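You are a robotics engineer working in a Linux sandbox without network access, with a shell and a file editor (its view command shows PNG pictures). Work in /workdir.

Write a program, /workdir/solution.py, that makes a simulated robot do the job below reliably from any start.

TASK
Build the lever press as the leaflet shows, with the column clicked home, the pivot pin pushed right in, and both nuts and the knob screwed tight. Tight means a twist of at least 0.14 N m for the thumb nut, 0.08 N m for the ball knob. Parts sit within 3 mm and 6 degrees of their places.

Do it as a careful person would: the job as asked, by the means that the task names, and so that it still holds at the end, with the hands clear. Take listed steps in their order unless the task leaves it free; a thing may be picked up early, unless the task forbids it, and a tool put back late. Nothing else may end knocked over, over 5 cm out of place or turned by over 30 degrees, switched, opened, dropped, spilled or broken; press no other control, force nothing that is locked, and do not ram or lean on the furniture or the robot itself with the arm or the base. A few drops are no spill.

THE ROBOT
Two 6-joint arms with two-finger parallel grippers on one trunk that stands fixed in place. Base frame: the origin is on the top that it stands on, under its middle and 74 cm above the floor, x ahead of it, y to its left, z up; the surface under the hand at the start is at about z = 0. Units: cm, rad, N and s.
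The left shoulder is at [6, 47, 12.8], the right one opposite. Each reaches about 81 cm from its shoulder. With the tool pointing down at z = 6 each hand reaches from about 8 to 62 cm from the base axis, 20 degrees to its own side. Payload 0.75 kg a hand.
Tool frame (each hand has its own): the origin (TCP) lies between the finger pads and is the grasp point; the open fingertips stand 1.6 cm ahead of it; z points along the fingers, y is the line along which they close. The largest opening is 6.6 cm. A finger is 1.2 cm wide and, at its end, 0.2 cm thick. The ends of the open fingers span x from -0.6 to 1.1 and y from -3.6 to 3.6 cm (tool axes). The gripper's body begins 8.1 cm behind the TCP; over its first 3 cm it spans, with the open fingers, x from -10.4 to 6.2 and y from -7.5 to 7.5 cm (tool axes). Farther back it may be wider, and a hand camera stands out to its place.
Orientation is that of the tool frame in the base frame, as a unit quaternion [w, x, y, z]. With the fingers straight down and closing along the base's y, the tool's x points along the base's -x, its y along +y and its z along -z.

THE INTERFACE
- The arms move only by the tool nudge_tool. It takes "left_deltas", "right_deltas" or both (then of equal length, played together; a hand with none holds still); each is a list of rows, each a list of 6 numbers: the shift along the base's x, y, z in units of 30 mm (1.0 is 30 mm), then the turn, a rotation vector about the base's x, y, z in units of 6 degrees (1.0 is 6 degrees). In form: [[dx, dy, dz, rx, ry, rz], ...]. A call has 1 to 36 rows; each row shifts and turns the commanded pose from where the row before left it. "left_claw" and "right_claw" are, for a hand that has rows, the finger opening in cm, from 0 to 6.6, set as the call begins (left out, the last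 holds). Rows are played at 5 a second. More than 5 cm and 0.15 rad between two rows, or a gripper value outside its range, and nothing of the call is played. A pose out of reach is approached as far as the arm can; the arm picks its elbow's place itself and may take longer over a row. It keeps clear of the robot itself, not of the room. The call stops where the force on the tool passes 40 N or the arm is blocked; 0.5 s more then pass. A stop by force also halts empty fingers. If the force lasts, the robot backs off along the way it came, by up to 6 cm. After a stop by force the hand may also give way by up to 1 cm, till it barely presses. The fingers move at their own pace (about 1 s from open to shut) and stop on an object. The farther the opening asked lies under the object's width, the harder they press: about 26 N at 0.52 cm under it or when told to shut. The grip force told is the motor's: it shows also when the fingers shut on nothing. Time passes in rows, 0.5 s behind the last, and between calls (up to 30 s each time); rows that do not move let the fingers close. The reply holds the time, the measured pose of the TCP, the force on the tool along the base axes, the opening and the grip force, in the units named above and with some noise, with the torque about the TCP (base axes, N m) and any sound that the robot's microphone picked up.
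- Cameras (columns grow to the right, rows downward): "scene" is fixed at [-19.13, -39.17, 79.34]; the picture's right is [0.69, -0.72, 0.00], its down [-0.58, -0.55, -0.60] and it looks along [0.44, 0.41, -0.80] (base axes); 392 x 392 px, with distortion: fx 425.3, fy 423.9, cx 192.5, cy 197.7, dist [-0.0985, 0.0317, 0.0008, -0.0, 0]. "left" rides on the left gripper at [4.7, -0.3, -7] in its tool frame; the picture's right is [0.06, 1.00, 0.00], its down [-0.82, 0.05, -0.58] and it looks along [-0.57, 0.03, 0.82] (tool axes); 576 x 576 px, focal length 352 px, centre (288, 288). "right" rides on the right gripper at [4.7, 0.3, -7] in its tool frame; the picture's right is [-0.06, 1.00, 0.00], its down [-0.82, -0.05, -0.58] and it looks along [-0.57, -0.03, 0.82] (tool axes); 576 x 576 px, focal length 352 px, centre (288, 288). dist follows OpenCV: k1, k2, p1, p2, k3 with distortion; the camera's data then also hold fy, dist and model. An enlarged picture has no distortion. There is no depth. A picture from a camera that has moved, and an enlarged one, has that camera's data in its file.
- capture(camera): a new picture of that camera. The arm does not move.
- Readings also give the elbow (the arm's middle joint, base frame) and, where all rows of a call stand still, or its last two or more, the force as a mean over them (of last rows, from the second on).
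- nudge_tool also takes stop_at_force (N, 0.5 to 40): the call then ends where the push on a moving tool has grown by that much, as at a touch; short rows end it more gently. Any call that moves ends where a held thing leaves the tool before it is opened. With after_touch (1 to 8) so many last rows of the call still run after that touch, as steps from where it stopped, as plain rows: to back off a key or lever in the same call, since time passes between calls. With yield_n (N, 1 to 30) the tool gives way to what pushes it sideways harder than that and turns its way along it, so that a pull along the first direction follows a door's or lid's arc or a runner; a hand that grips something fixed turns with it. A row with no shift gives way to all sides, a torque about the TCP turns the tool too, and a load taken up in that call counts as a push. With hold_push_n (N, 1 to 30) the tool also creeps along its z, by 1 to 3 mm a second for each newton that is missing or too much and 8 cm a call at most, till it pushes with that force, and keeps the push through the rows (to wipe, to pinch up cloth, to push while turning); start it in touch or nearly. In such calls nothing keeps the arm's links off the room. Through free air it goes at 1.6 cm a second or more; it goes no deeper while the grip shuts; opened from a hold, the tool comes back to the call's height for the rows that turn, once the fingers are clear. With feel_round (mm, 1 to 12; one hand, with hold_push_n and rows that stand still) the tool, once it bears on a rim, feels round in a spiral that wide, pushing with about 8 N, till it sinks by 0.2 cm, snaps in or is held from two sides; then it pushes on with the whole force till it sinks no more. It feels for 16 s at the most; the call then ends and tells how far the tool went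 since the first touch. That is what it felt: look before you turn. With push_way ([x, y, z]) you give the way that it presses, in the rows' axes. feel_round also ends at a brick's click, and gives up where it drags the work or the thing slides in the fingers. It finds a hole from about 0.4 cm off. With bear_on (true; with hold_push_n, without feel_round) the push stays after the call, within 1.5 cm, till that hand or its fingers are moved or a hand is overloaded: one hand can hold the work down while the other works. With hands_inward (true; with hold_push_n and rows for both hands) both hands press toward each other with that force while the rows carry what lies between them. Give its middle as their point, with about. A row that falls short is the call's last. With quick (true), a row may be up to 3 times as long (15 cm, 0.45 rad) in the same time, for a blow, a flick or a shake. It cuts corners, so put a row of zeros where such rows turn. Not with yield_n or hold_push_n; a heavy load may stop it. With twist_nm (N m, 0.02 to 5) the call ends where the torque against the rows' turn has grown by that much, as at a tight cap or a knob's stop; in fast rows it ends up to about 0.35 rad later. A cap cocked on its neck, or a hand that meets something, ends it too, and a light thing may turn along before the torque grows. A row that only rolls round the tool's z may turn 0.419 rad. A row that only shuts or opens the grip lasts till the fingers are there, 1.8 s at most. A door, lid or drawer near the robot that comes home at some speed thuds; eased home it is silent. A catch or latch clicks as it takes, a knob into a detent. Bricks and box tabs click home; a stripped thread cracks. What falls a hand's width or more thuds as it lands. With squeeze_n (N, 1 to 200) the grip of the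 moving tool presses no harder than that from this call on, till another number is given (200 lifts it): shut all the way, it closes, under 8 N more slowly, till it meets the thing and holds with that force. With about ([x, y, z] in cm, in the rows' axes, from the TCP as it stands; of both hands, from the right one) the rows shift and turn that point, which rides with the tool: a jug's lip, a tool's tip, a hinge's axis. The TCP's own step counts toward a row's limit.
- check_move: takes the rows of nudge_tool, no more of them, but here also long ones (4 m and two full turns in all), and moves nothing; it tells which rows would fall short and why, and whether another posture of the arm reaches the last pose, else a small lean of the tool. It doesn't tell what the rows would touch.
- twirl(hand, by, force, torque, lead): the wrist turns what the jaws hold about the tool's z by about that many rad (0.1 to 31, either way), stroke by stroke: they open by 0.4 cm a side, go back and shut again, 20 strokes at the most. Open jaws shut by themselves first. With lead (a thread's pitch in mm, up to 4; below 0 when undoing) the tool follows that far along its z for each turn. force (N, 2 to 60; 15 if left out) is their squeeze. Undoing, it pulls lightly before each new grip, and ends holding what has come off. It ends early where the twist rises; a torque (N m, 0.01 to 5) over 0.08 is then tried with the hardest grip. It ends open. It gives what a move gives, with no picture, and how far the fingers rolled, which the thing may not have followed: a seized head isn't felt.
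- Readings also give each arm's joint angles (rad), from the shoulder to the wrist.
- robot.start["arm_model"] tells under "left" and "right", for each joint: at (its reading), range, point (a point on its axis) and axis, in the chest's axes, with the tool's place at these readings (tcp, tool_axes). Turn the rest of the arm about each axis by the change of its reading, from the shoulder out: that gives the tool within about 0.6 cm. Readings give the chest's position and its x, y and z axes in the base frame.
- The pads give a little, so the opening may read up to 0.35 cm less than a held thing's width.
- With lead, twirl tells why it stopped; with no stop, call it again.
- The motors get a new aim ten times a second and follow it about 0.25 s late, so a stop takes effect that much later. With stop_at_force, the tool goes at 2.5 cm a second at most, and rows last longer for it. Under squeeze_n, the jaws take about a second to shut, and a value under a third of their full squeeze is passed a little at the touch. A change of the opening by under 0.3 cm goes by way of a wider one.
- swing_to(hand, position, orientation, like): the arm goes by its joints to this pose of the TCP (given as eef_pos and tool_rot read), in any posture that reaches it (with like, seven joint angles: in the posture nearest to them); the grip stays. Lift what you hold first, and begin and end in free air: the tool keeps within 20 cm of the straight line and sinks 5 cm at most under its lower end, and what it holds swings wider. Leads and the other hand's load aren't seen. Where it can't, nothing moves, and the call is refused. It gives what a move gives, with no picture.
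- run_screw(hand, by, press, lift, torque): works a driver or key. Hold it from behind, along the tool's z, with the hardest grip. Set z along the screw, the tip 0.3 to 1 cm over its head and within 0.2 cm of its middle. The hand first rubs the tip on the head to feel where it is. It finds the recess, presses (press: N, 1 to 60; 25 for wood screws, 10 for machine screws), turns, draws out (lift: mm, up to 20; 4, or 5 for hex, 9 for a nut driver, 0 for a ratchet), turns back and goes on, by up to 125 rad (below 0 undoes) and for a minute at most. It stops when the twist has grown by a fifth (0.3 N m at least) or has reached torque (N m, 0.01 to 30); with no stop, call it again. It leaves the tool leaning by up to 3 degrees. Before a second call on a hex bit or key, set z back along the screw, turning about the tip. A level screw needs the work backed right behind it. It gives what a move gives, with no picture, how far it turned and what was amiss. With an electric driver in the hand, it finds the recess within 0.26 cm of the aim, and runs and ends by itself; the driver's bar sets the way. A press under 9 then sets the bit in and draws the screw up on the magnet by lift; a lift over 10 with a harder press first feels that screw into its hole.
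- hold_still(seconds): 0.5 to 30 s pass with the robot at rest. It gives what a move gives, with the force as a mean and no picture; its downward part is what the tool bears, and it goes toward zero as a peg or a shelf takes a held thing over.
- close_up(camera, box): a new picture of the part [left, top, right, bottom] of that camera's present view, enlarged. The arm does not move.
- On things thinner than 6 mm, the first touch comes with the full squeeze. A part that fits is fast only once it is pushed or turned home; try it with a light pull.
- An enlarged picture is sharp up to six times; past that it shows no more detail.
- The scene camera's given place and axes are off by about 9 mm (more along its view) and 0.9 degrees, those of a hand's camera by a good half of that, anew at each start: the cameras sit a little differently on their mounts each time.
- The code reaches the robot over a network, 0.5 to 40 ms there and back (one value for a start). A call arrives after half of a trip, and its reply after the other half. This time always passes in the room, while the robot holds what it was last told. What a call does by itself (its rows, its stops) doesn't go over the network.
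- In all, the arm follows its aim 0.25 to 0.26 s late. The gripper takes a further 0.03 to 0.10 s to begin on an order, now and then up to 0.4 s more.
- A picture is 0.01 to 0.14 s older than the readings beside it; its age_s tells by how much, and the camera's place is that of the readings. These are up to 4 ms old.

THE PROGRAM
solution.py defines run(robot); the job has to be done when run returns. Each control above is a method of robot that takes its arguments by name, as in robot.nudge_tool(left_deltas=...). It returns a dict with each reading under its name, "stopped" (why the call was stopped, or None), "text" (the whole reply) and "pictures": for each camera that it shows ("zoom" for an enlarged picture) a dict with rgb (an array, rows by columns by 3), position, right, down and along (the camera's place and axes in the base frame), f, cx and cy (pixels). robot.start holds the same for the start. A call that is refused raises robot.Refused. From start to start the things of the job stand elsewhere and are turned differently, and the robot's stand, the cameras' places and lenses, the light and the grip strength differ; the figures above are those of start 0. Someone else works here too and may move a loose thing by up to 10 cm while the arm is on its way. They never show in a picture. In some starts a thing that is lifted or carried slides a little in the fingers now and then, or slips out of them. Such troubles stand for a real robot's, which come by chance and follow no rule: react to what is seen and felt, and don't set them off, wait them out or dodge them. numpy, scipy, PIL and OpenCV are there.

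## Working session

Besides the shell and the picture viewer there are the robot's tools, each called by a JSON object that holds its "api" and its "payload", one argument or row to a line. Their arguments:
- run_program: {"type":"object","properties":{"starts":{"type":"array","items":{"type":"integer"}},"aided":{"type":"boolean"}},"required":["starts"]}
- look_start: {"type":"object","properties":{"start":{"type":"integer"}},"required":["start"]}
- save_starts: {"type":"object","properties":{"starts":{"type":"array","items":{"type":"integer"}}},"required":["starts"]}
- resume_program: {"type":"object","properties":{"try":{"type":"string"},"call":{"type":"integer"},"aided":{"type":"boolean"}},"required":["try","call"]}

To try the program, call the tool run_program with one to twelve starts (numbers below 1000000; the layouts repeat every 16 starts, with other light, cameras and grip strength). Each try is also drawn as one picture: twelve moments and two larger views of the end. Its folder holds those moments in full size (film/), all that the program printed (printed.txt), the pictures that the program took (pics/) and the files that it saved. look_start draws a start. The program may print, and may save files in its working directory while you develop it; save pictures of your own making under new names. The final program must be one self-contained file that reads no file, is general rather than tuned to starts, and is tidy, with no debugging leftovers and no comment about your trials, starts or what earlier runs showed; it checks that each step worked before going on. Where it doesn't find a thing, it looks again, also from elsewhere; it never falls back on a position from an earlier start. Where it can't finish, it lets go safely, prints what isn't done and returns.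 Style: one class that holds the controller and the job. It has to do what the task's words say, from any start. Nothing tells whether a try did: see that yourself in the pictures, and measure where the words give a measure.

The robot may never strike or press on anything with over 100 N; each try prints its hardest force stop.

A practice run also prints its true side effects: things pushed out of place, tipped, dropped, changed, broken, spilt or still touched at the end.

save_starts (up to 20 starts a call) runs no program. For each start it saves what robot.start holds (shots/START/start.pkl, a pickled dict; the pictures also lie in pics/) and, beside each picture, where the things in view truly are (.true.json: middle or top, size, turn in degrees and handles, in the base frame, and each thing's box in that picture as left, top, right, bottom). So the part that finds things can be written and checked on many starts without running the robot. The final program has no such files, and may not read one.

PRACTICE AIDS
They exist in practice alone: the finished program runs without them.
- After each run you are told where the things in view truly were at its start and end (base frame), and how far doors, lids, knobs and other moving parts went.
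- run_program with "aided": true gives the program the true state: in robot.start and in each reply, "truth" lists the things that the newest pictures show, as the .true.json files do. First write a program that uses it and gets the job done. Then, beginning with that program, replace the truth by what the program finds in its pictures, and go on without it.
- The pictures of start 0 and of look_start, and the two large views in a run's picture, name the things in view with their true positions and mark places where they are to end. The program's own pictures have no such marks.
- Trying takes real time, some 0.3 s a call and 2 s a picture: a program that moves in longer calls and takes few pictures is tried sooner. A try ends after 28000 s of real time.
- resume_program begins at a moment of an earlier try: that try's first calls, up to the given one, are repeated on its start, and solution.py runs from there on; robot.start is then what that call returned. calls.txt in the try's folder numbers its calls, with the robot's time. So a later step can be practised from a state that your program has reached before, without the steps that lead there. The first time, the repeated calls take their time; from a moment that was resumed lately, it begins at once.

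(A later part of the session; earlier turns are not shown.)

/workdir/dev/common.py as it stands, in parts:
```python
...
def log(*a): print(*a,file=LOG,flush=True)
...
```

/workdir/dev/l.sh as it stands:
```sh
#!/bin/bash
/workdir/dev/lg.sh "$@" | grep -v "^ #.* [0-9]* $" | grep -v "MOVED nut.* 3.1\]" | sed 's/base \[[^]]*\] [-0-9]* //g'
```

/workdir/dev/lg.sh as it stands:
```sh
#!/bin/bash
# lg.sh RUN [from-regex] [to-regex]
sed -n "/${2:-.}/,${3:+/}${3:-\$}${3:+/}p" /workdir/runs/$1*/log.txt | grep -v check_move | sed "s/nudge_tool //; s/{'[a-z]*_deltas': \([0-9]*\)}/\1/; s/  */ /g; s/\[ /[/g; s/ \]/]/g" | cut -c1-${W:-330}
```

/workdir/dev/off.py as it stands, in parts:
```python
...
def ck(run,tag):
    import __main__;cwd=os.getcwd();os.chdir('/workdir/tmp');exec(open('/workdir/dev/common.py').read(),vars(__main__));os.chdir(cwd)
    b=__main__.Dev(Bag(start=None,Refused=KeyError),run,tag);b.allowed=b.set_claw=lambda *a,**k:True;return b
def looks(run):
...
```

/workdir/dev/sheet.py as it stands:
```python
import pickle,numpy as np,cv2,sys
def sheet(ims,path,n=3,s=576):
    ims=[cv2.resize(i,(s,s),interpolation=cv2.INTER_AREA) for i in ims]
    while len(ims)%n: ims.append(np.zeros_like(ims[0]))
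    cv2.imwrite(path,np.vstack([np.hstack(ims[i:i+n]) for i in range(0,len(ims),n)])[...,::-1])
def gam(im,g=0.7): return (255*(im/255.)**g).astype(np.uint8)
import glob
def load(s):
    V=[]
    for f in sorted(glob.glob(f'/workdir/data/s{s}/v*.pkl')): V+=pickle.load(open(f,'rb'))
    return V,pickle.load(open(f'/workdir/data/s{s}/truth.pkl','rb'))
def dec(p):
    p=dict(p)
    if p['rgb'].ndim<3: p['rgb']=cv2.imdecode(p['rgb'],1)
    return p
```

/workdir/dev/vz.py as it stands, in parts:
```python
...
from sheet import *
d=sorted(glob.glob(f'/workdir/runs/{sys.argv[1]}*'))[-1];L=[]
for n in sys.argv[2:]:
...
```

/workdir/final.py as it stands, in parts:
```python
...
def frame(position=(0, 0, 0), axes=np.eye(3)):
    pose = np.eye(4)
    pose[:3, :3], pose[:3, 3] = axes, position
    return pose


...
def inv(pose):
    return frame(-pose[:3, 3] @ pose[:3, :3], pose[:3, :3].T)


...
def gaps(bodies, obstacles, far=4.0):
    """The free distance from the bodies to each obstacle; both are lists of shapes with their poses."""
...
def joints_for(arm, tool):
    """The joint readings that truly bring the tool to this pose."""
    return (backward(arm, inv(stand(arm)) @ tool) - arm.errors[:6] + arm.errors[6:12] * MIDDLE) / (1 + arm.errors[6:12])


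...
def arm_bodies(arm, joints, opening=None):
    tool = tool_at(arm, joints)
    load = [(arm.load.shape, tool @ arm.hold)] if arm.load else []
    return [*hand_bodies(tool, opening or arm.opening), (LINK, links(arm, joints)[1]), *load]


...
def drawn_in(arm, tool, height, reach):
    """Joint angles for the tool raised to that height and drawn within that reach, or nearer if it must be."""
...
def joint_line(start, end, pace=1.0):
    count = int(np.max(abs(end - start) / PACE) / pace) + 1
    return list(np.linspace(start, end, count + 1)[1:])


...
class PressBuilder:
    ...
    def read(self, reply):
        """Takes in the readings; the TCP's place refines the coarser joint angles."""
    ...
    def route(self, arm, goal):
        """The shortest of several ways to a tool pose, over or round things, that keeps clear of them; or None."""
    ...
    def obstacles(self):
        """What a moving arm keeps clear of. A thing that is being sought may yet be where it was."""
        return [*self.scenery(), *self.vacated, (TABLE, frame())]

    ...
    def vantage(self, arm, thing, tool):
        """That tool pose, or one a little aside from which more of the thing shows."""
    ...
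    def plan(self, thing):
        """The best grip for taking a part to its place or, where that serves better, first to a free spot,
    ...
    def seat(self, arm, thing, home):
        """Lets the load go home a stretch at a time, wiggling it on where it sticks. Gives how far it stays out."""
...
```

```bash
cd /workdir && python3 dev/vz.py 065_start111 645 672 808 && cp tmp/a.png tmp/b.png && python3 dev/vz.py 065_start72 590 603 644 && python3 -c "
import cv2,numpy as np
cv2.imwrite('/workdir/tmp/a.png',cv2.resize(np.vstack([cv2.imread('/workdir/tmp/b.png'),cv2.imread('/workdir/tmp/a.png')]),None,fx=.85,fy=.85))"; dev/l.sh 065_start72 "SETBACK" "CHECKPOINT spring" | grep -v "^ #" | cut -c1-130 | head -30; dev/l.sh 065_start69 | grep -n -B7 -A3 "no clear way" | cut -c1-170 | head -40; sed -n 1,254p src/c_vision.py
```

```text
 SETBACK the spring would not go in
 fit#667 spring held 0.67 len 14 [-0. 0.01 -0.01] [-0.04 0.17 -0.01]
 fit#673 spring 0.74 len 16 [-0.08 0.3 0.15] [-0.04 0.03 -0.78]
 fit#679 head 0.75 len 65 [-0.06 0.03 0.16] [0.23 0.75 0.21]
 fit#679 bush 0.67 len 21 [-0.01 -0.01 -0.12] [1.42 -0.44 -0.03]
 gap [0.] TRUE [0.07 -0. -0.05] yaw -116 tilt 1 z [10.3, 14.0] 0
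 ===== spring right 1.9 (0, 0) False False
 fit#684 spring 0.73 len 16 [0. -0.01 0.1] [-0.12 0.05 -0.32]
 fit#687 spring 0.70 len 16 [0.01 0. 0.04] [-0.06 0.13 -0.01]
 fit#691 spring 0.72 len 16 [0.01 0.02 0.03] [-0.24 0.06 -0.]
 took [0.05 -0.03 -0.12] 1.89
 fit#694 spring held 0.76 len 15 [0.02 0. 0.07] [-1.85 -0.2 -0.]
 fit#697 spring held 0.70 len 15 [-0. 0.01 0.] [0.48 0.16 -0.]
 fit#697 head 0.75 len 43 [0. -0.04 0.04] [-0.06 0.24 -0.12]
 fit#700 spring held 0.68 len 15 [0. 0.04 0.02] [1.59 -0.3 0.01]
 fit#700 head 0.75 len 35 [0.03 0.04 0.03] [0.08 0.22 -0.13]
 settled [-0.02 0.02 0.85] TRUE [-0.08 0. 0.6] yaw -74 tilt 0 z [14.2, 16.4] 0
 entered [-0.05 0.02 -0.07] TRUE [-0.01 -0.07 -0.1] yaw -74 tilt 1 z [13.5, 15.7] 0
 entered [-0.05 0.02 -0.07] TRUE [-0.01 -0.07 -0.1] yaw -74 tilt 1 z [13.5, 15.7] 0
 fit#706 spring held 0.73 len 13 [-0.01 -0.02 0.01] [-0.03 0.22 -0.01]
 entered [-0.03 0.03 -0.06] TRUE [-0.01 -0.07 -0.1] yaw -74 tilt 1 z [13.5, 15.7] 0
 fit#714 head 0.71 len 60 [-0.07 0.05 0.12] [0.29 0.87 -0.17]
 fit#714 spring 0.63 len 14 [-0.05 0.03 0.02] [0.39 0.31 -0.05]
 gap [0.02] TRUE [-0.08 0. -0.1] yaw -74 tilt 1 z [13.5, 15.7] 0
CHECKPOINT spring real 927 cpu 108 714
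350-CHECKPOINT spring real 959 cpu 107 1069
351- ===== ram right 2.6 (0, -8) False False
352- fit#1073 ram 0.58 len 13 [-0.03 -0.1 -0.19] [-0.29 0.05 -0.16]
353- fit#1076 ram 0.71 len 14 [0.01 0.02 0.05] [0.16 -0.08 -0.01]
354- fit#1078 ram 0.73 len 14 [0.01 -0.01 0.08] [0.24 0.15 -0.01]
355- took [0.13 0.03 -0.11] 2.05
356- fit#1081 ram held 0.79 len 14 [0.05 -0.02 -0.01] [-0.15 -0.32 -0.01]
357: SETBACK the right arm has no clear way
358- fit#1091 ram held 0.78 len 14 [0.01 -0.01 -0.01] [-0.01 -0.05 0.01]
359- fit#1097 ram 0.69 len 15 [-0.01 -0.12 -0.22] [0.01 -0.12 -0.12]
360- ===== ram right 3.7 (0, -8) False False
361- fit#1101 ram 0.69 len 15 [0.01 0.03 -0.28] [0.11 -0.02 0.11]
362- fit#1104 ram 0.73 len 16 [-0.01 0.04 0.04] [0.01 0.07 0.]
363- fit#1106 ram 0.73 len 17 [-0. -0.01 0.08] [-0.05 0.02 0.01]
364- took [-0.01 0.06 -0.12] 2.07
365- fit#1109 ram held 0.77 len 15 [-0.05 -0.02 0.04] [-0.14 0.28 -0.01]
366: SETBACK the right arm has no clear way
367- fit#1118 ram held 0.77 len 15 [0. 0. 0.01] [-0.02 0.01 0.01]
368- fit#1124 ram 0.70 len 15 [0. 0.04 -0.26] [0.1 -0.08 -0.08]
369- ===== ram right 3.9 (0, 0) False False


# ---------------------------------------------------------------- fitting models to pictures

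def lens_of(picture):
    return Bag(f=picture["f"], centre=np.array([picture["cx"], picture["cy"]]) - 0.5, size=np.array(np.shape(picture["rgb"])[1::-1]))


@lru_cache(maxsize=10)
def blurred(view, sigma):
    """The smoothed brightness and colour channels in which edges are sought."""
    logs = cv2.LUT(view.rgb, np.log(np.arange(20, 276, dtype=np.float32)))
    return cv2.GaussianBlur(cv2.transform(logs, np.array([[0.3, 0.5, 0.2], [0.8, -0.8, 0], [0.3, 0.3, -0.6]])), (0, 0), sigma)


def project(view, points):
    return view.centre + view.f * points[..., :2] / np.maximum(points[..., 2:], 0.1)


def rays(view, pixels):
    flat = (np.asarray(pixels, float) - view.centre) / view.f
    return np.concatenate([flat, np.ones_like(flat[..., :1])], -1)


def sample(image, pixels):
    pixels = np.asarray(pixels, np.float32)
    return cv2.remap(image, pixels[..., 0], pixels[..., 1], cv2.INTER_LINEAR, borderMode=cv2.BORDER_REPLICATE)


def screened(points, screens):
    """Which points (camera frame) lie behind one of the screens, each a shape with its pose."""
    result = np.zeros(len(points), bool)
    ways = unit(points)
    for shape, pose in screens:
        middle = carry(pose, shape.middle)
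        near = ~result & (norm(np.cross(ways, middle), axis=1) < shape.radius)
        if near.any():
            back = inv(pose)
            result[near] = hides(shape, carry(back, points[near]), back[:3, 3])
    return result


def outline(view, shape, pose, screens=(), most=500):
    """The model's edge points that show in the picture, with their directions and weights."""
    eye = inv(pose)[:3, 3]
    if shape.ball:
        middle, radius = shape.ball
        way, distance = unit(eye - middle), norm(eye - middle)
        ring = lathe(0, 0, (0, 1), sides=72) @ rot(swing(Z, way)).T
        points = middle + way * radius ** 2 / distance + ring * radius * np.sqrt(max(1 - (radius / distance) ** 2, 0.01))
        along, weight, rim = np.cross(way, ring), np.full(72, radius * PI / 36), np.ones(72, bool)
        keep = points[:, 2] > 0
    else:
        edges = shape.edges
        rim = ((eye - edges[:, :3]) * edges[:, 6:9]).sum(1) * ((eye - edges[:, :3]) * edges[:, 9:12]).sum(1) < 0
        points, along, weight = edges[:, :3], edges[:, 3:6], np.where(rim, 1, edges[:, 15]) * edges[:, 16]
        keep = weight > 0
        screens = [(shape, pose), *screens]
    seen = carry(pose, points)
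    pixels = project(view, seen)
    keep = np.flatnonzero(keep & (seen[:, 2] > 1) & ((pixels > 3) & (pixels < view.size - 4)).all(1))
    stride = len(keep) // (2 * most) + 1
    keep = keep[::stride]
    keep = keep[~screened(seen[keep], screens)]
    slant = norm(np.cross(unit(points[keep] - eye), along[keep]), axis=1)
    return Bag(points=points[keep], along=along[keep], weight=weight[keep] * slant * stride, rim=rim[keep])


def trace(view, line, pose):
    """Pixels and normals of an outline, and how a twist of the model moves it along the normals."""
    points, along = carry(pose, line.points), line.along @ pose[:3, :3].T
    flat = points[:, :2] / points[:, 2:]
    normals = unit(along[:, :2] - flat * along[:, 2:])[:, ::-1] * [1, -1]
    shift = np.column_stack([normals, -(normals * flat).sum(1)]) * view.f / points[:, 2:] @ pose[:3, :3]
    return project(view, points), normals, np.hstack([shift, np.cross(line.points, shift)])


def saturate(contrast):
    return contrast ** 2 / (contrast ** 2 + 0.035 ** 2) * (0.7 + 0.3 * contrast / (contrast + 0.15))


def edge_candidates(view, pixels, normals, reach, sigma):
    """Offsets and strengths of the best edges along each normal."""
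    offsets = np.arange(-reach - 2, reach + 3, dtype=float)
    lines = pixels[:, None] + offsets[:, None] * normals[:, None]
    beside = normals[:, None, ::-1] * [1, -1] * sigma * 1.5
    profile = sum(sample(blurred(view, sigma), lines + k * beside) for k in (-1, 0, 1)) / 3
    slope = norm(profile[:, 2:] - profile[:, :-2], axis=2) * 1.25 * np.hypot(sigma, 1)
    before, here, after = slope[:, :-2], slope[:, 1:-1], slope[:, 2:]
    peak = np.where((here > before) & (here >= after), here, 0)
    place = offsets[2:-2] + np.clip(0.5 * (after - before) / np.maximum(2 * here - before - after, 1e-9), -0.5, 0.5)
    best = np.argsort(-peak, axis=1)[:, :5]
    return np.take_along_axis(place, best, 1), saturate(np.take_along_axis(peak, best, 1))


def edge_maps(view, low, high, shrink):
    """Edge strength in eight directions over a window of the picture, one cell per `shrink` pixels."""
    grid = np.stack(np.meshgrid(np.arange(low[0] - 1, high[0] + 1), np.arange(low[1] - 1, high[1] + 1)), -1) * shrink
    sigma = round(0.3 + 0.45 * shrink, 1)
    patch = sample(blurred(view, sigma), grid)
    gain = 1.25 * np.hypot(sigma, 1) / shrink
    dx, dy = (patch[1:-1, 2:] - patch[1:-1, :-2]) * gain, (patch[2:, 1:-1] - patch[:-2, 1:-1]) * gain
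    xx, xy, yy = (dx * dx).sum(2), (dx * dy).sum(2), (dy * dy).sum(2)
    strength = saturate(np.sqrt(xx + yy))
    maps = []
    for angle in np.arange(8) * PI / 8:
        c, s = np.cos(angle), np.sin(angle)
        maps.append(strength * (((c * c * xx + 2 * c * s * xy + s * s * yy) / (xx + yy + 1e-9)) ** 4 - 0.15))
    return np.array(maps, np.float32)


def slide(view, shape, poses, reach, screens=(), count=3):
    """Slides each pose's outline over the picture by up to `reach` cm and returns the best matches."""
    distance = carry(poses[0], shape.middle)[2]
    scale = view.f / distance
    shrink = max(1, round(max(scale * reach / 24, scale * shape.radius / 70)))
    cells = int(scale * reach / shrink) + 1
    traces = []
    for pose in poses:
        line = outline(view, shape, pose, screens, 130)
        if len(line.points) > 8:
            pixels, normals, _ = trace(view, line, pose)
            bins = np.round(np.arctan2(normals[:, 1], normals[:, 0]) * 8 / PI).astype(int) % 8
            traces.append((pose, np.round(pixels / shrink).astype(int), bins, line.weight / line.weight.sum()))
    if not traces:
        return []
    every = np.vstack([t[1] for t in traces])
    low = every.min(0) - cells
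    maps = edge_maps(view, low, every.max(0) + cells + 1, shrink)
    windows = np.lib.stride_tricks.sliding_window_view(maps, (2 * cells + 1,) * 2, (1, 2))
    found = []
    for pose, pixels, bins, weight in traces:
        corner = pixels - cells - low
        score = np.tensordot(weight.astype(np.float32), windows[bins, corner[:, 1], corner[:, 0]], 1)
        peaks = np.argwhere(score == cv2.dilate(score, np.ones((5, 5))))
        middle = carry(pose, shape.middle)
        for row, column in peaks[np.argsort(-score[tuple(peaks.T)])[:count]]:
            offset = np.array([column - cells, row - cells, 0]) * shrink * middle[2] / view.f
            found.append((score[row, column], frame(offset) @ pose))
    return [pose for _, pose in sorted(found, key=lambda f: -f[0])[:count]]


def snap(view, shape, pose, spread, screens=(), reach=0.3, anchor=None):
    """Pulls a model onto the edges within `reach` cm; `spread` (sigmas or a covariance) ties it to `anchor`."""
    anchor = pose if anchor is None else anchor
    spread = np.asarray(spread, float)
    tie = np.linalg.inv(spread) if spread.ndim == 2 else np.diag(spread ** -2)
    scale = view.f / max(carry(pose, shape.middle)[2], 3)
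    fine = np.hypot(0.6, 0.012 * scale)
    widths = np.geomspace(max(reach * scale / 2, 1.5 * fine), fine, 9)
    for stage in (widths[:3], widths[3:6], widths[6:]):
        line = outline(view, shape, pose, screens)
        if len(line.points) < 8:
            return Bag(pose=pose, information=np.zeros((6, 6)), score=0.0, length=0.0)
        pixels, normals, jacobian = trace(view, line, pose)
        places, strengths = edge_candidates(view, pixels, normals, int(2.5 * stage[0]) + 2, 1.6 if scale > 70 else 0.8)
        base, change = twist_of(inv(anchor) @ pose), np.zeros(6)
        for width in np.repeat(stage, 3):
            odds = strengths * np.exp(-0.5 * ((places - (jacobian @ change)[:, None]) / width) ** 2)
            share = odds * strengths / (odds.sum(1, keepdims=True) + 0.1) * line.weight[:, None] * 2 / (width * fine)
            information = jacobian.T * share.sum(1) @ jacobian
            change = np.linalg.solve(information + tie, jacobian.T @ (share * places).sum(1) - tie @ base)
        pose = pose @ step(change)
    miss = places - (jacobian @ change)[:, None]
    odds = strengths * np.exp(-0.5 * (miss / (1.5 * fine)) ** 2)
    return Bag(pose=pose, information=information, score=odds.max(1) @ line.weight / line.weight.sum(),
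               length=line.weight.sum(), checked=False)


def tempered(fit):
    """A fit's information, allowing for small faults of the model."""
    eye = inv(fit.pose)[:3, 3]
    faults = np.diag([0.02] * 3 + [0.006] * 3) ** 2
    faults[:3, :3] += np.outer(eye, eye) * 0.008 ** 2
    return np.linalg.solve(np.eye(6) + fit.information @ faults, fit.information)


def level_spread(pose, shift, spin, lean=0.0):
    """The covariance of a thing that may slide and spin on the level, and lean."""
    up = np.outer(pose[2, :3], pose[2, :3])
    return np.block([[(np.eye(3) - up) * shift ** 2 + up * (0.01 + 8 * lean) ** 2, 0 * up],
                     [0 * up, np.eye(3) * (0.002 + lean) ** 2 + up * spin ** 2]])


def along_ray(pose, point, eye, height):
    """Shifts a pose along the line of sight until one of its points is at that height."""
    way = carry(pose, point) - eye
    return frame(way * ((height - eye[2]) / min(way[2], -0.1) - 1)) @ pose


def grounded(shape, pose, down, eye):
    """The nearest pose that rests on the table and looks the same from the eye."""
    axes = rot(swing(pose[:3, :3] @ down, -Z)) @ pose[:3, :3]
    level = frame(carry(pose, shape.middle) - axes @ shape.middle, axes)
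    return along_ray(level, shape.middle, eye, ((shape.corners - shape.middle) @ down).max())


def half_turned(shape, pose):
    middle = carry(pose, shape.middle)
    return frame(middle, rot(Z * PI)) @ frame(-middle) @ pose


def flat_side(balls):
    """The way that the knob's flat faces, given views with the ball's middle in each: where its dark hole shows,
    or where a cap is missing from its outline. If neither shows, the knob stands on it."""
    ways = unit(np.random.default_rng(0).normal(size=(4000, 3)))
    score = np.zeros(len(ways))
    for view, middle in balls:
        local, light = ways @ view.eye[:3, :3], blurred(view, 0.8)[..., 0]
        facing, across = -local @ unit(middle), unit(np.cross(local, middle))
        ring = lathe(0, 0, (0, 1), sides=12)[:, :2] @ np.stack([across, np.cross(local, across)], 1)
        hole, face = (sample(light, project(view, middle + 1.22 * local[:, None] + radius * ring)) for radius in (0.3, 0.62))
        score += (facing > 0.25) * (np.clip(np.quantile(face, 0.25, axis=1) - hole.mean(1), -0.1, 0.6) - 0.12)
        within, cap, beyond = sample(light, project(view, middle + local[:, None] * [[1.1], [1.35], [1.65]])).T
        score += (abs(facing - 0.08) < 0.2) * np.clip(0.3 * (abs(cap - within) - abs(cap - beyond)) - 0.05, -0.2, 0.2)
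    return unit(ways[np.argsort(score)[-3:]].sum(0)) if score.max() > 0.13 else -Z


def silhouettes(view, bodies):
    """A mask of the bodies, which are given in the camera's frame."""
    mask = np.zeros(view.size[::-1], np.uint8)
    for shape, pose in bodies:
        for solid in shape.solids:
            points = carry(pose, solid)
            front, behind = points[points[:, 2] > 1], points[points[:, 2] <= 1]
            if len(front):
                cuts = [front + (point - front) * (front[:, 2:] - 1) / (front[:, 2:] - point[2]) for point in behind]
                cv2.fillConvexPoly(mask, cv2.convexHull(project(view, np.vstack([front, *cuts])).astype(np.int32)), 1)
    return mask


def coloured(values, colour):
    """Which channel values, taken relative to the table's, have that colour."""
    depth, hue = norm(values[..., 1:], axis=-1), np.arctan2(values[..., 2], values[..., 1]) / DEG % 360
    if colour == "steel":
        return depth < 0.15
    if colour == "dark":
        return (depth < 0.17) & (values[..., 0] < -0.3)
    low, high, least = {"red": (5, 36, 0.2), "wood": (46, 64, 0.18), "yellow": (62, 88, 0.22),
                        "green": (155, 200, 0.1), "blue": (225, 262, 0.17)}[colour]
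    return (hue > low) & (hue < high) & (depth > least)


def blobs(view, table, colour, free):
    """Middles and areas (pixels) of the patches of that colour within a mask; grey things show by their edges."""
    values = blurred(view, 0.8) - table
    mask = coloured(values, colour) & free
    if colour in ("steel", "dark"):
        sharp = abs(values[..., 0] - cv2.GaussianBlur(values[..., 0], (0, 0), 2.0))
        edgy = ((cv2.GaussianBlur(sharp, (0, 0), 1.0) > 0.016) & free).astype(np.uint8)
        mask &= cv2.morphologyEx(edgy, cv2.MORPH_CLOSE, np.ones((21, 21))) > 0
    mask = cv2.morphologyEx(mask.astype(np.uint8), cv2.MORPH_CLOSE, np.ones((5, 5)))
    _, _, stats, middles = cv2.connectedComponentsWithStats(mask)
    return middles[1:], stats[1:, cv2.CC_STAT_AREA]
```

View /workdir/tmp/a.png

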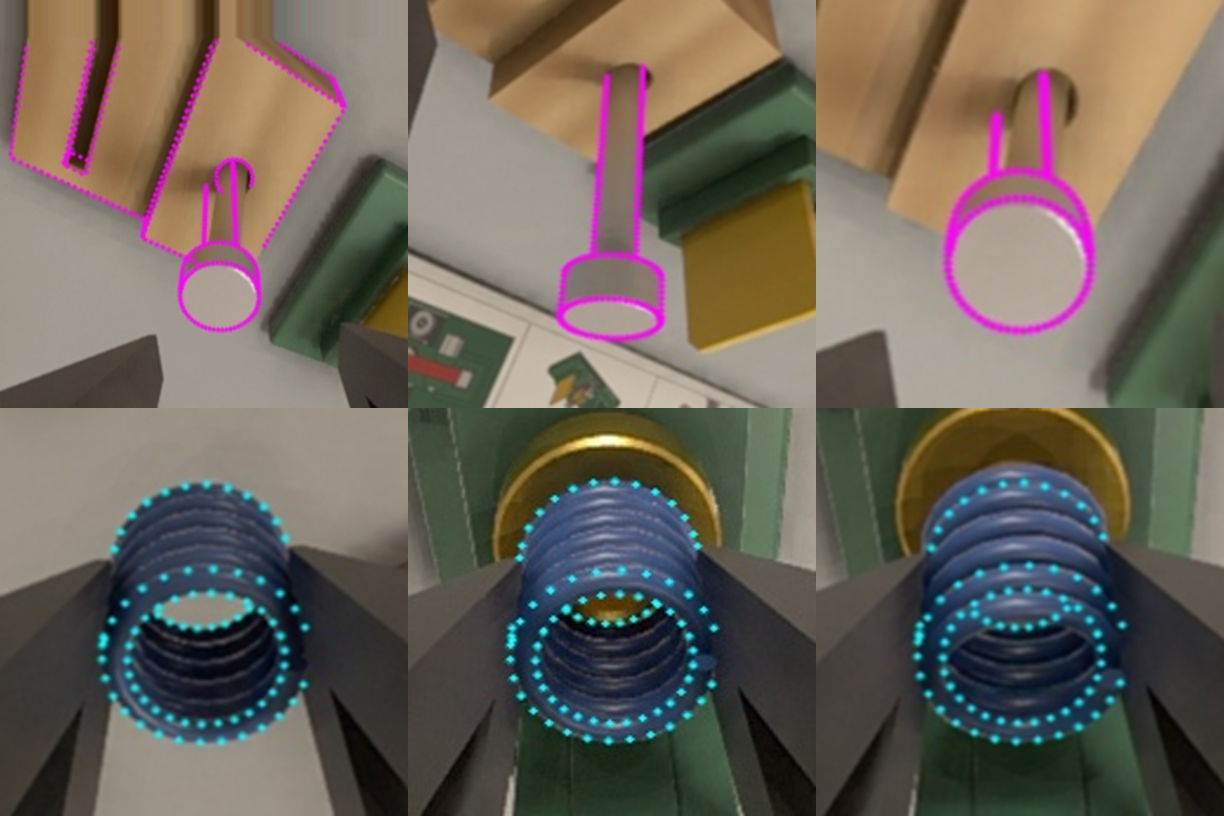

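```bash
cd /workdir && cat > tmp/st.py <<'EOF'
import glob,re,sys,collections,numpy as np
np.set_printoptions(precision=2,suppress=True,linewidth=200)
E=collections.defaultdict(list);S=[]
for d in sorted(sum((glob.glob(f'/workdir/runs/{p}_*') for p in sys.argv[1:]),[])):
    txt=open(d+'/log.txt').read()
    for seg in txt.split('===== ')[1:]:
        n=seg.split()[0];k=seg.count('settled')
        if k: E[n].append(k)
        if n=='spring' and k:
            first=seg.split('settled')[0]+seg.split('settled')[1].split('left [')[0]
            dz=[float(m.split()[2]) for m in re.findall(r'spring held [\d.]+ len \d+ \[([^\]]*)\]',first)][:4]
            e=re.findall(r'entered \[([^\]]*)\] TRUE \[([^\]]*)\]',seg)[:3]
            if e: S.append((float(e[-1][0].split()[2]),float(e[-1][1].split()[2]),sum(dz)))
for n,v in E.items(): print(n,sorted(collections.Counter(v).items()))
print(np.array(S).T)
EOF
python3 tmp/st.py 062 063 065; dev/lg.sh 065_start69 "CHECKPOINT spring" | grep "^ #" | sed -n 1,14p | cut -c1-100; dev/lg.sh 065_start69 "===== ram right 3.9" | head -18 | cut -c1-120; sed -n 30,60p dev/off.py
```

```text
plate [(1, 35), (2, 1)]
nut [(1, 72)]
nest [(1, 35), (2, 1)]
guard [(1, 33), (2, 3)]
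column [(1, 35)]
head [(1, 33), (2, 2)]
bush [(1, 35)]
spring [(1, 31), (2, 3), (5, 1)]
ram [(1, 32), (2, 2)]
lever [(1, 35)]
pin [(1, 32), (2, 2)]
knob [(1, 34)]
[[ 0.25  0.08 -0.05  0.15 -0.1   0.09 -0.05  0.16 -0.2  -0.15 -0.08  0.14  0.12 -0.13 -0.14 -0.04 -0.01 -0.11 -0.11 -0.06 -0.23  0.07  0.09  0.03 -0.    0.3  -0.07  0.47  0.31 -0.06 -0.23  0.13
  -0.16 -0.13 -0.15]
 [-0.   -0.1  -0.1   0.1  -0.1  -0.1  -0.1  -0.1  -0.1  -0.1  -0.1  -0.1  -0.1  -0.1  -0.1  -0.1  -0.1  -0.1  -0.1  -0.1  -0.1  -0.1   0.   -0.1  -0.1  -0.1  -0.1   0.2  -0.1  -0.1  -0.1   0.1
  -0.1  -0.1  -0.1 ]
 [ 0.09  0.11 -0.16 -0.03  0.02 -0.01 -0.14  0.08  0.04  0.09 -0.09  0.08  0.08  0.06 -0.07 -0.15 -0.02  0.02  0.03  0.11  0.02  0.11  0.    0.09 -0.06  0.16 -0.06  0.03  0.17  0.1   0.06  0.03
   0.04 -0.14  0.08]]
 #1070 r t=1075 2 [15.94 -10.01 18.23] F [-0.6 -1. -0.7] w 3.68 0 
 #1072 r t=1079 20 [35.27 -16.49 15.48] F [-10.3 -10.4 -4.3] w 3.68 0 
 #1074 r t=1081 3 [35.37 -16.37 14.28] F [0.6 2.7 6.5] w 3.68 0 
 #1075 r t=1082 6 [35.46 -16.29 12.17] F [1.2 0.4 6.9] w 3.68 0 
 #1077 r t=1084 6 [35.72 -16. 10.24] F [2.1 1.5 5.9] w 3.68 0 
 #1079 r t=1086 4 [35.73 -16. 10.21] F [1.3 0.8 7.7] w 2.05 33 
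 #1080 r t=1088 7 [35.81 -16.04 14.36] F [0.3 -0.1 -8.9] w 2.05 33 
 #1082 swing_to l t=1089 {} [22.56 37.32 26.8] F [-3.2 0.4 -4.] w 4.16 0 
 #1083 l t=1090 2 [22.56 37.32 26.82] F [-2.2 -0.5 -3.7] w 4.16 0 
 #1084 l t=1091 2 [22.57 37.31 26.83] F [-2.3 1.4 -4.7] w 4.16 0 
 #1085 swing_to r t=1092 {} [35.94 -16.04 14.54] F [5.3 5.4 0.4] w 2.05 34 
 #1086 r t=1093 4 [35.93 -16.01 14.55] F [-1.3 -0.9 -2.] w 2.05 33 
 #1087 r t=1094 2 [35.96 -15.97 14.55] F [0.4 0.2 -1.7] w 2.05 33 
 #1090 r t=1097 13 [29.63 -0.53 12.92] F [1.9 2.4 4.8] w 2.05 33 
 ===== ram right 3.9 (0, 0) False False
 #1125 r t=1139 2 [29.68 -1.21 14.73] F [-0.5 -1.7 -7.6] w 3.67 0 
 #1127 r t=1144 22 [32.24 -0.87 14.98] F [-13.2 -23.8 -6.7] w 3.67 0 
 fit#1128 ram 0.72 len 16 [-0. -0.02 -0.23] [-0.24 0.31 0.04]
 #1129 r t=1146 6 [29.37 -0.96 13.88] F [12.5 24. 5.] w 3.67 0 
 #1130 r t=1147 6 [29.26 -0.85 12.16] F [5. 12.3 5.5] w 3.67 0 
 fit#1131 ram 0.71 len 14 [0. 0.04 0.02] [-0.01 -0.16 -0.01]
 #1132 r t=1148 3 [30.2 -1.39 13.56] F [0.3 1.7 -8.5] w 3.67 0 
 #1133 swing_to r t=1149 {} [29.15 -0.98 11.7] F [2.2 3.4 5.3] w 3.67 0 
 #1134 r t=1150 3 [30.22 -1.39 13.66] F [0. 1.6 -8.2] w 3.67 0 
 #1135 swing_to r t=1151 {} [29.26 -1.02 11.75] F [2.3 3.3 5.3] w 3.67 0 
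 #1136 r t=1153 6 [29.3 -1.06 9.5] F [2.9 4.9 5.3] w 3.67 0 
 fit#1137 ram 0.75 len 15 [-0.03 0.05 0.11] [0.1 -0.12 0.]
 #1138 r t=1155 4 [29.3 -1.06 9.48] F [-1.6 -3.3 3.5] w 2.07 34 
 took [-0.05 -0.06 -0.41] 2.07
 #1139 r t=1157 7 [29.26 -1.04 14.17] F [-0.7 -0.9 -7.9] w 2.07 33 
 fit#1140 ram held 0.79 len 14 [-0.05 0. 0.07] [-0.18 0.36 0.02]
 #1145 r t=1165 36 [20.94 -9.65 32.63] F [-4.4 -15.6 -12.9] w 2.07 33 
    F=sorted((f for f in glob.glob(d+'/pics/*.png') if not os.path.basename(f).startswith('000')),key=lambda f:int(os.path.basename(f).split('_')[0]))
    for l,f in zip(L,F): l['f']=f;assert l['h'] in f
    return d,L
def relook(b,l):
    import json
    p=json.load(open(l['f'][:-3]+'json'));p['rgb']=cv2.imread(l['f'])[...,::-1].copy();old=b.robot
    b.robot=Bag(capture=lambda camera:dict(text='',pictures={camera:p}));b.read(l['st']);v=PressBuilder.look(b,b.arms[l['h']=='right']);b.robot=old;v.n=l['n'];return v
def resurvey(run,note=None):
    d,L=looks(run);b=PressBuilder(Bag(start=pickle.load(open(d+'/start.pkl','rb')),Refused=KeyError));it=iter(L);V=[]
    def look(a): V.append(relook(b,next(it)));return V[-1]
    b.look=look;b.drive=b.aim_at=lambda *a,**k:None;b.allowed=b.set_claw=lambda *a,**k:True
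    if note: b.note=note
    b.survey();return b,V,all_truth(L[:len(V)]+[b.robot.start])
```

```bash
cd /workdir && cat > tmp/r1.py <<'EOF'
exec(open('/workdir/dev/off.py').read())
run='065_start69';b=ck(run,'spring');d,L=looks(run);l=[l for l in L if l['n']==1081][0]
b.note=lambda *a:None
t=b.named['ram'];p=b.plan(t);a=p.arm;print(p.hold.tilt,p.cost)
b.read(l['st']);a.goal=a.joints;a.load=t;a.hold=p.hold.pose;t.pose=None;t.host=None
host=b.named['head'];goal=frame(Z*(6.9+2.05+1.65))@host.pose@t.seat@p.give@inv(a.hold)
for g in goal,b.vantage(a,host,goal):
    print(g[:3,3],joints_for(a,g),b.route(a,g) is not None)
ob=b.obstacles();names=[t.name for t in b.things if t.pose is not None]+['post','f','f','table']
end=joints_for(a,g)
for h in 25,29,33:
    stops=[a.goal,*(drawn_in(a,tool,h,r) for tool,r in((a.tool,70),(g,70))),end];print(h,*stops,sep='\n')
    for j in [j for x,y in zip(stops,stops[1:]) for j in joint_line(x,y)][-14:]:
        G=gaps(arm_bodies(a,j),ob,3.);print(names[G.argmin()],round(G.min(),1),end=' ')
    print()
EOF
python3 tmp/r1.py
```

```text
-8 2.556887190493648
[18.79 -4.72 28.03] [ 1.34  0.38  0.88 -0.2   1.96  1.8 ] True
[21.97 -3.02 28.03] [ 1.28  0.53  0.64 -0.21  2.05  1.73] False
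25
[ 0.83  0.21  1.58 -0.05  1.27 -0.04]
[ 0.83  0.19  1.26 -0.05  1.61 -0.03]
[ 1.29  0.36  0.92 -0.2   1.94  1.75]
[ 1.28  0.53  0.64 -0.21  2.05  1.73]
base 3.0 base 3.0 base 3.0 head 2.6 head 1.6 head 0.7 head -0.2 head -0.3 head -0.3 head -0.1 head 0.2 head 0.8 head 1.4 head 2.1 
29
[ 0.83  0.21  1.58 -0.05  1.27 -0.04]
[ 0.83  0.22  1.08 -0.05  1.76 -0.03]
[ 1.29  0.37  0.86 -0.2   1.99  1.75]
[ 1.28  0.53  0.64 -0.21  2.05  1.73]
base 3.0 base 3.0 base 3.0 head 2.6 head 1.7 head 0.7 head -0.2 head -0.3 head -0.2 head -0.0 head 0.2 head 0.7 head 1.4 head 2.1 
33
[ 0.83  0.21  1.58 -0.05  1.27 -0.04]
[ 0.83  0.24  0.91 -0.05  1.91 -0.03]
[ 1.29  0.26  0.89 -0.21  2.07  1.74]
[ 1.28  0.53  0.64 -0.21  2.05  1.73]
base 3.0 base 3.0 base 3.0 base 3.0 base 3.0 base 3.0 base 3.0 base 3.0 head 2.9 head 2.1 head 1.3 head 0.6 head 1.0 head 2.1 
```

```bash
cd /workdir && for r in 065_start69 065_start73 063_start59; do dev/l.sh $r | grep -B3 -A7 "nut is not where" | grep -v "CHECK " | cut -c1-130 | head -12; dev/l.sh $r | grep -A1 "found nut" | head -5; done; ls runs/064_start104/pics/*.png | sed -n '25,75p' | xargs -n1 basename | tr '\n' ' '; grep capture runs/064_start104/calls.txt | sed -n '22,66p' | awk '{printf "%s:%s ",$1,$2}'; echo;  grep capture runs/064_start111/calls.txt | sed -n '22,76p' | awk '{printf "%s:%s ",$1,$2}'
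```

```text
CHECKPOINT nut real 555 cpu 81 333
 ===== nut left 3.0 (0, 0) False False
 fit#370 nut 0.01 len 20 [-0. -0. 0.] [-0. 0. -0.01]
 SETBACK the nut is not where it was
 examined nut 0.45 [21.94 -19.23 1.1] [-1. 0. -0.]
 leaning nut 0.45 [22. -20.1 1.02] [-0.75 -0.01 0.66]
 fit#395 nut 0.47 len 11 [-0.02 0.27 0.] [-0.58 0.58 0.02]
 examined nut 0.63 [21.45 43.7 0.7] [0. 0. 1.]
 fit#414 nut 0.69 len 15 [0.02 0.01 -0.02] [-0.05 -0.08 8.72]
 fit#414 nut 0.54 len 16 [-0.02 0.12 -0.09] [-0.09 0.04 -0.72]
 fit#414 nut 0.67 len 18 [0.04 -0.06 0.1] [0.07 0.13 -0.28]
 found nut 0.69 [9.79 24.27 0.7] [0. -0. 1.]
 found truly [9.7, 24.2, 0.7] yaw 46.0 tilt 0 believed tilt 0
 found nut 0.67 [10.16 24.99 0.7] [0. -0. 1.]
 found truly [9.7, 24.2, 0.7] yaw 46.0 tilt 0 believed tilt 0
--
 ===== nut left 5.0 (0, 8) [0. 0. 1. 11. 6. -0.] False
 fit#219 nut 0.65 len 21 [0.83 -0.58 0.18] [0.05 0.02 2.4]
 fit#222 nut 0.05 len 20 [0.02 -0. 0.01] [-0. 0.01 -0.]
 SETBACK the nut is not where it was
 examined nut 0.68 [19.63 31.31 0.7] [0. -0. 1.]
 fit#246 nut 0.69 len 15 [0.04 0.08 -0.07] [0.05 0.09 0.23]
 fit#246 nut 0.68 len 15 [-0.01 -0. -0.05] [0.12 -0.02 -0.66]
 fit#246 nut 0.71 len 17 [-0.07 -0.01 0.22] [-0.03 -0.34 -7.61]
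 found nut 0.68 [19.63 31.31 0.7] [0. -0. 1.]
 found truly [19.1, 31.3, 0.7] yaw 71.0 tilt 0 believed tilt 0
 ===== nut left 4.7 (0, 0) [0. 0. 1. 11. 6. -0.] False
 found nut 0.74 [14.36 35.15 0.7] [-0. 0. 1.]
 found truly [13.8, 35.0, 0.7] yaw 70.0 tilt 0 believed tilt 0
 found nut 0.66 [31.91 18.29 0.7] [-0. 0. 1.]
 found truly [31.4, 18.3, 0.7] yaw -116.0 tilt 0 believed tilt 0
--
 ===== nut right 1.7 (0, 0) False False
 fit#285 nut 0.72 len 19 [1.67 0.37 0.04] [0.1 -0.12 -4.08]
 fit#288 nut 0.06 len 18 [0.02 0.02 0.01] [0. 0. 0.]
 SETBACK the nut is not where it was
 examined nut 0.67 [22.95 4.11 0.7] [0. 0. 1.]
 fit#312 nut 0.64 len 15 [0.02 0. -0.01] [0.13 -0.03 0.36]
 fit#312 nut 0.71 len 15 [-0.05 -0.23 -0.07] [0.09 0.02 2.07]
 fit#312 nut 0.71 len 16 [-0.08 -0.06 0.01] [-0.07 0.1 4.05]
 found nut 0.67 [22.95 4.11 0.7] [0. 0. 1.]
 found truly [23.0, 4.2, 0.7] yaw -127.0 tilt 0 believed tilt 0
 ===== nut right 2.9 (0, 0) False False
 found nut 0.69 [18.7 31.31 0.7] [-0. -0. 1.]
 found truly [18.6, 31.3, 0.7] yaw 117.0 tilt 0 believed tilt 0
 found nut 0.66 [34.14 44.37 0.7] [0. -0. 1.]
 found truly [34.1, 44.3, 0.7] yaw -52.0 tilt 0 believed tilt 0
--
061_right.png 067_left.png 070_left.png 072_left.png 083_left.png 092_left.png 096_left.png 102_left.png 1047_right.png 1050_right.png 1056_right.png 1059_right.png 1063_right.png 1066_right.png 106_left.png 1072_right.png 1074_right.png 1076_right.png 1083_right.png 1094_right.png 109_left.png 1128_right.png 1131_right.png 1133_right.png 1136_right.png 1140_right.png 1143_right.png 1149_right.png 116_left.png 1199_right.png 1204_right.png 1214_right.png 123_left.png 126_left.png 130_left.png 134_left.png 138_left.png 141_left.png 148_left.png 157_left.png 211_left.png 214_left.png 218_left.png 221_left.png 225_left.png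 228_left.png 234_left.png 292_left.png 313_left.png 325_left.png 328_left.png 48:83.4 52:120.8 55:124.2 57:126.0 66:141.3 74:151.7 77:154.6 83:160.5 86:164.0 89:166.5 95:174.9 101:186.0 104:189.0 108:192.9 111:196.4 115:200.6 118:203.2 124:208.9 132:221.0 185:231.7 188:234.6 192:238.6 195:242.1 198:248.4 201:251.6 207:257.2 259:361.2 280:369.3 291:381.9 294:389.5 298:402.2 303:416.5 306:423.4 309:430.5 335:444.1 340:456.8 374:479.6 377:486.6 403:500.1 408:512.5 437:526.9 440:529.8 442:531.4 446:537.4 451:548.1 
48:83.5 52:121.1 55:124.7 59:128.4 69:144.7 74:156.8 77:159.8 83:165.5 86:169.2 90:179.7 96:188.1 102:201.2 105:204.2 111:209.8 114:213.6 118:217.0 121:219.6 129:227.2 137:239.6 176:254.1 187:266.1 190:272.4 194:284.1 198:289.4 242:301.9 245:304.9 247:306.7 250:310.4 253:315.6 259:324.1 265:337.1 268:339.8 270:341.6 273:345.3 276:348.0 279:351.6 287:359.4 331:457.1 334:461.2 337:467.1 340:472.7 344:478.3 349:487.5 352:490.1 356:493.8 370:511.0 376:522.1 379:524.9 381:526.6 384:530.2 387:537.4 393:545.8 399:559.0 402:561.7 406:565.5 
```

```bash
cd /workdir && cat > dev/pv.py <<'EOF'
# pv.py RUN lo hi [cols size]: raw pictures by index in time order
import sys,glob,os;sys.path.insert(0,'/workdir/dev')
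from sheet import *
d=glob.glob(f'/workdir/runs/{sys.argv[1]}')[0]
F=sorted((f for f in glob.glob(d+'/pics/*.png') if not os.path.basename(f).startswith('000')),key=lambda f:int(os.path.basename(f).split('_')[0]))
C=[l.split() for l in open(d+'/calls.txt') if 'capture' in l];L=[]
for f,c in zip(F,C):
    if int(sys.argv[2])<=int(c[0])<=int(sys.argv[3]):
        im=cv2.imread(f)[...,::-1].copy();cv2.putText(im,f'{c[0]} {c[1]}s',(5,35),0,1.2,(255,0,0),3);L.append(im)
sheet(L,'/workdir/tmp/a.png',int(sys.argv[4]),int(sys.argv[5]))
EOF
python3 dev/pv.py 064_start111 114 198 5 290; sed -n 120,150p runs/064_start111/calls.txt | tr '\n' ';'
```

```text
120 219.5 s nudge_tool;121 219.6 s capture;122 220.8 s nudge_tool;123 221.6 s swing_to;124 222.7 s nudge_tool;125 223.5 s swing_to;126 224.7 s nudge_tool;127 225.5 s swing_to;128 227.2 s nudge_tool;129 227.2 s capture;130 229.0 s nudge_tool;131 230.0 s nudge_tool;132 231.7 s nudge_tool;133 234.1 s nudge_tool;134 234.3 s check_move;135 238.4 s nudge_tool;136 239.6 s nudge_tool;137 239.6 s capture;138 241.5 s nudge_tool;139 241.6 s check_move;140 241.6 s check_move;141 241.7 s check_move;142 241.7 s check_move;143 241.7 s check_move;144 241.8 s check_move;145 241.8 s check_move;146 241.9 s check_move;147 241.9 s check_move;148 241.9 s check_move;149 242.0 s check_move;150 242.0 s check_move;
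```

View /workdir/tmp/a.png

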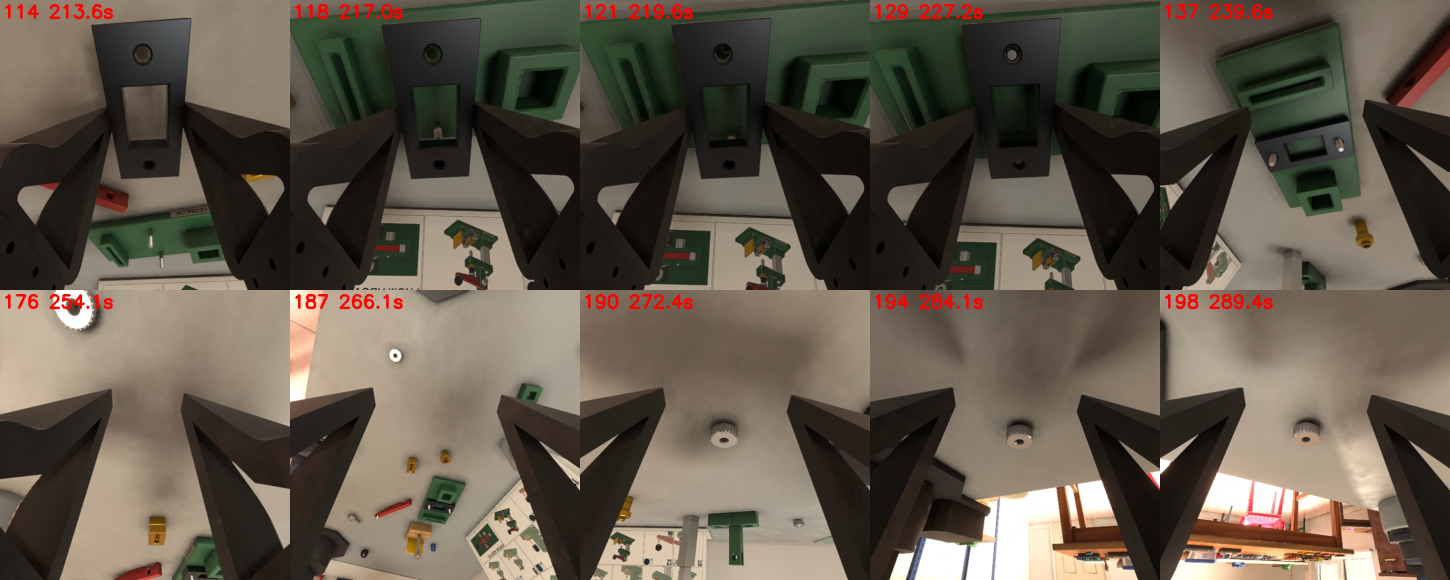

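```bash
cd /workdir && grep capture runs/064_start111/calls.txt | sed -n '76,96p' | awk '{printf "%s:%s ",$1,$2}'; python3 dev/pv.py 064_start111 406 540 6 240
```

```text
406:565.5 409:569.0 413:572.9 416:575.5 422:581.2 472:683.3 476:689.2 479:692.5 483:696.4 486:700.0 490:705.0 493:708.3 501:717.0 510:729.0 521:737.1 524:740.0 528:743.8 531:747.3 534:752.5 537:755.8 545:769.3 
```

View /workdir/tmp/a.png

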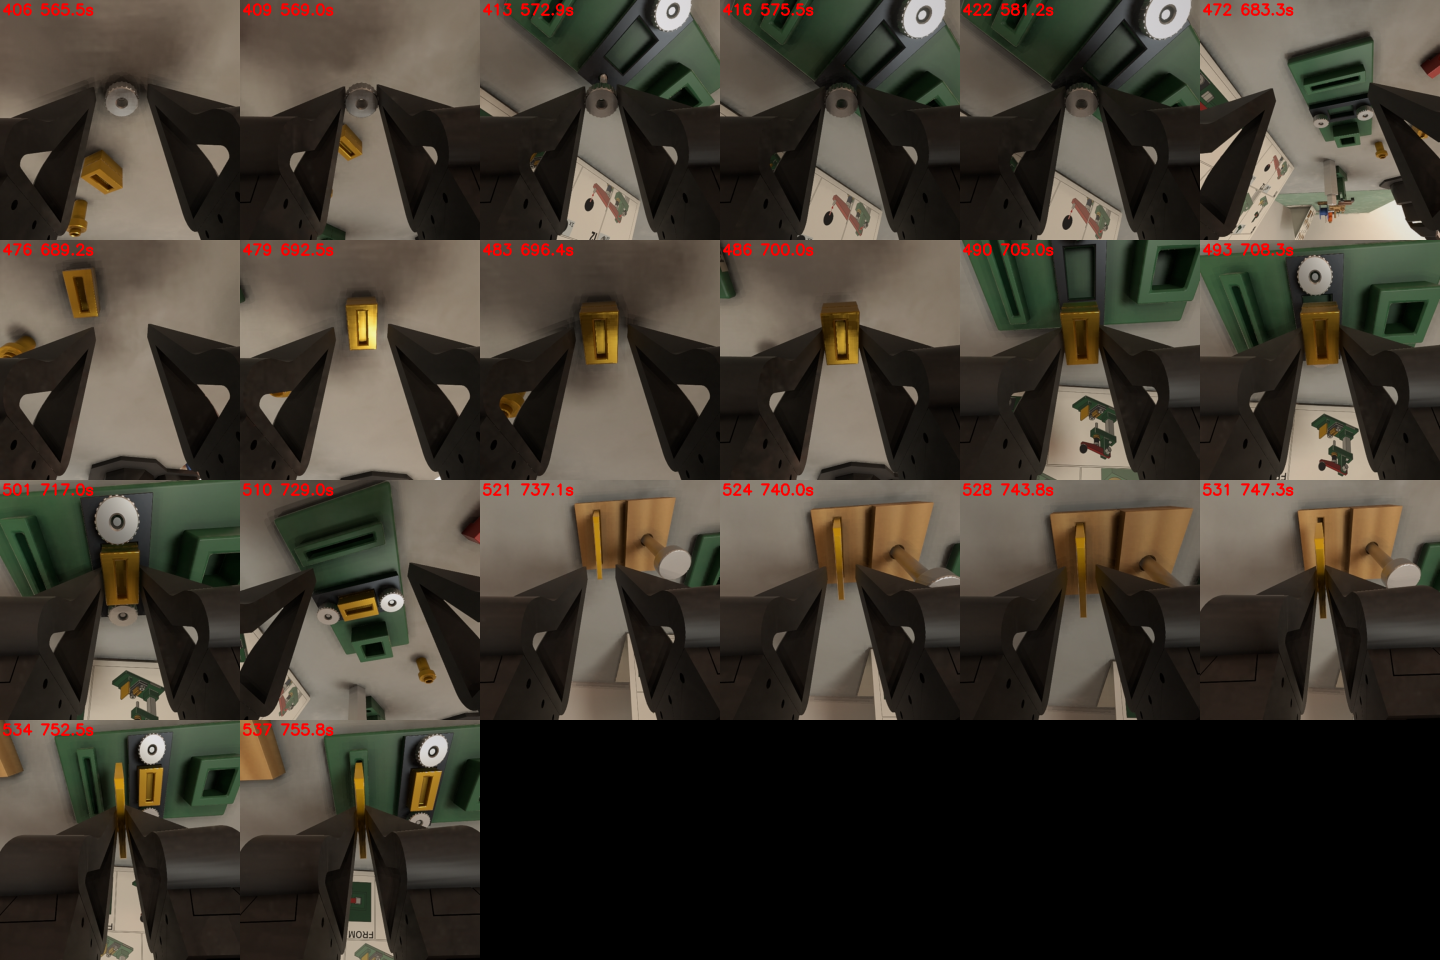

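```bash
cd /workdir && python3 dev/pv.py 064_start111 279 376 6 250; sed -n 316,372p runs/064_start111/calls.txt | awk '{printf "%s:%s%s ",$1,$2,substr($4,1,2)}'
```

```text
316:432.4nu 317:433.5nu 318:437.9nu 319:439.2nu 320:440.0sw 321:440.9nu 322:441.8nu 323:442.6sw 324:443.9nu 325:444.9nu 326:446.4nu 327:448.7nu 328:448.8ch 329:455.6nu 330:457.1nu 331:457.1ca 332:457.6ch 333:461.2nu 334:461.2ca 335:461.3ch 336:467.1nu 337:467.1ca 338:467.1ch 339:472.7nu 340:472.7ca 341:473.1ch 342:473.1ch 343:478.2nu 344:478.3ca 345:483.2nu 346:483.3ch 347:483.3ch 348:487.5nu 349:487.5ca 350:488.5nu 351:490.0nu 352:490.1ca 353:491.2nu 354:492.0sw 355:493.8nu 356:493.8ca 357:495.6nu 358:496.7nu 359:497.8nu 360:499.0nu 361:500.1nu 362:501.2nu 363:502.2nu 364:503.7nu 365:506.0nu 366:506.2ch 367:506.3ch 368:509.6nu 369:510.9nu 370:511.0ca 371:512.1ch 372:516.8nu 
```

View /workdir/tmp/a.png

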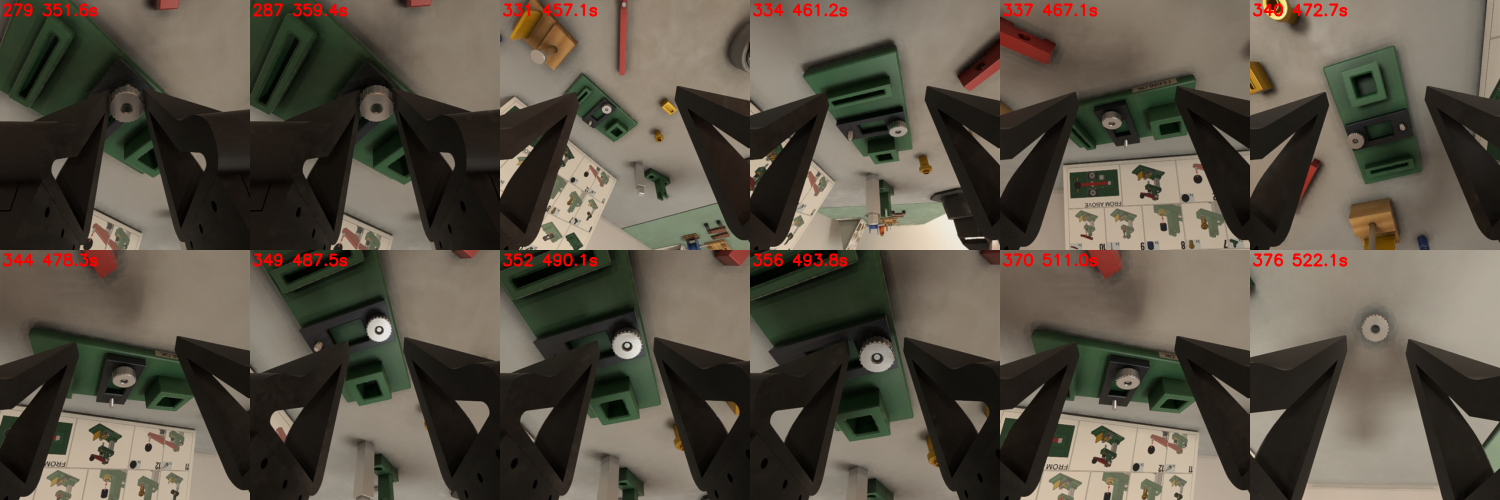

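```bash
cd /workdir && python3 dev/pv.py 064_start104 280 437 5 290
```

```text
(no output)
```

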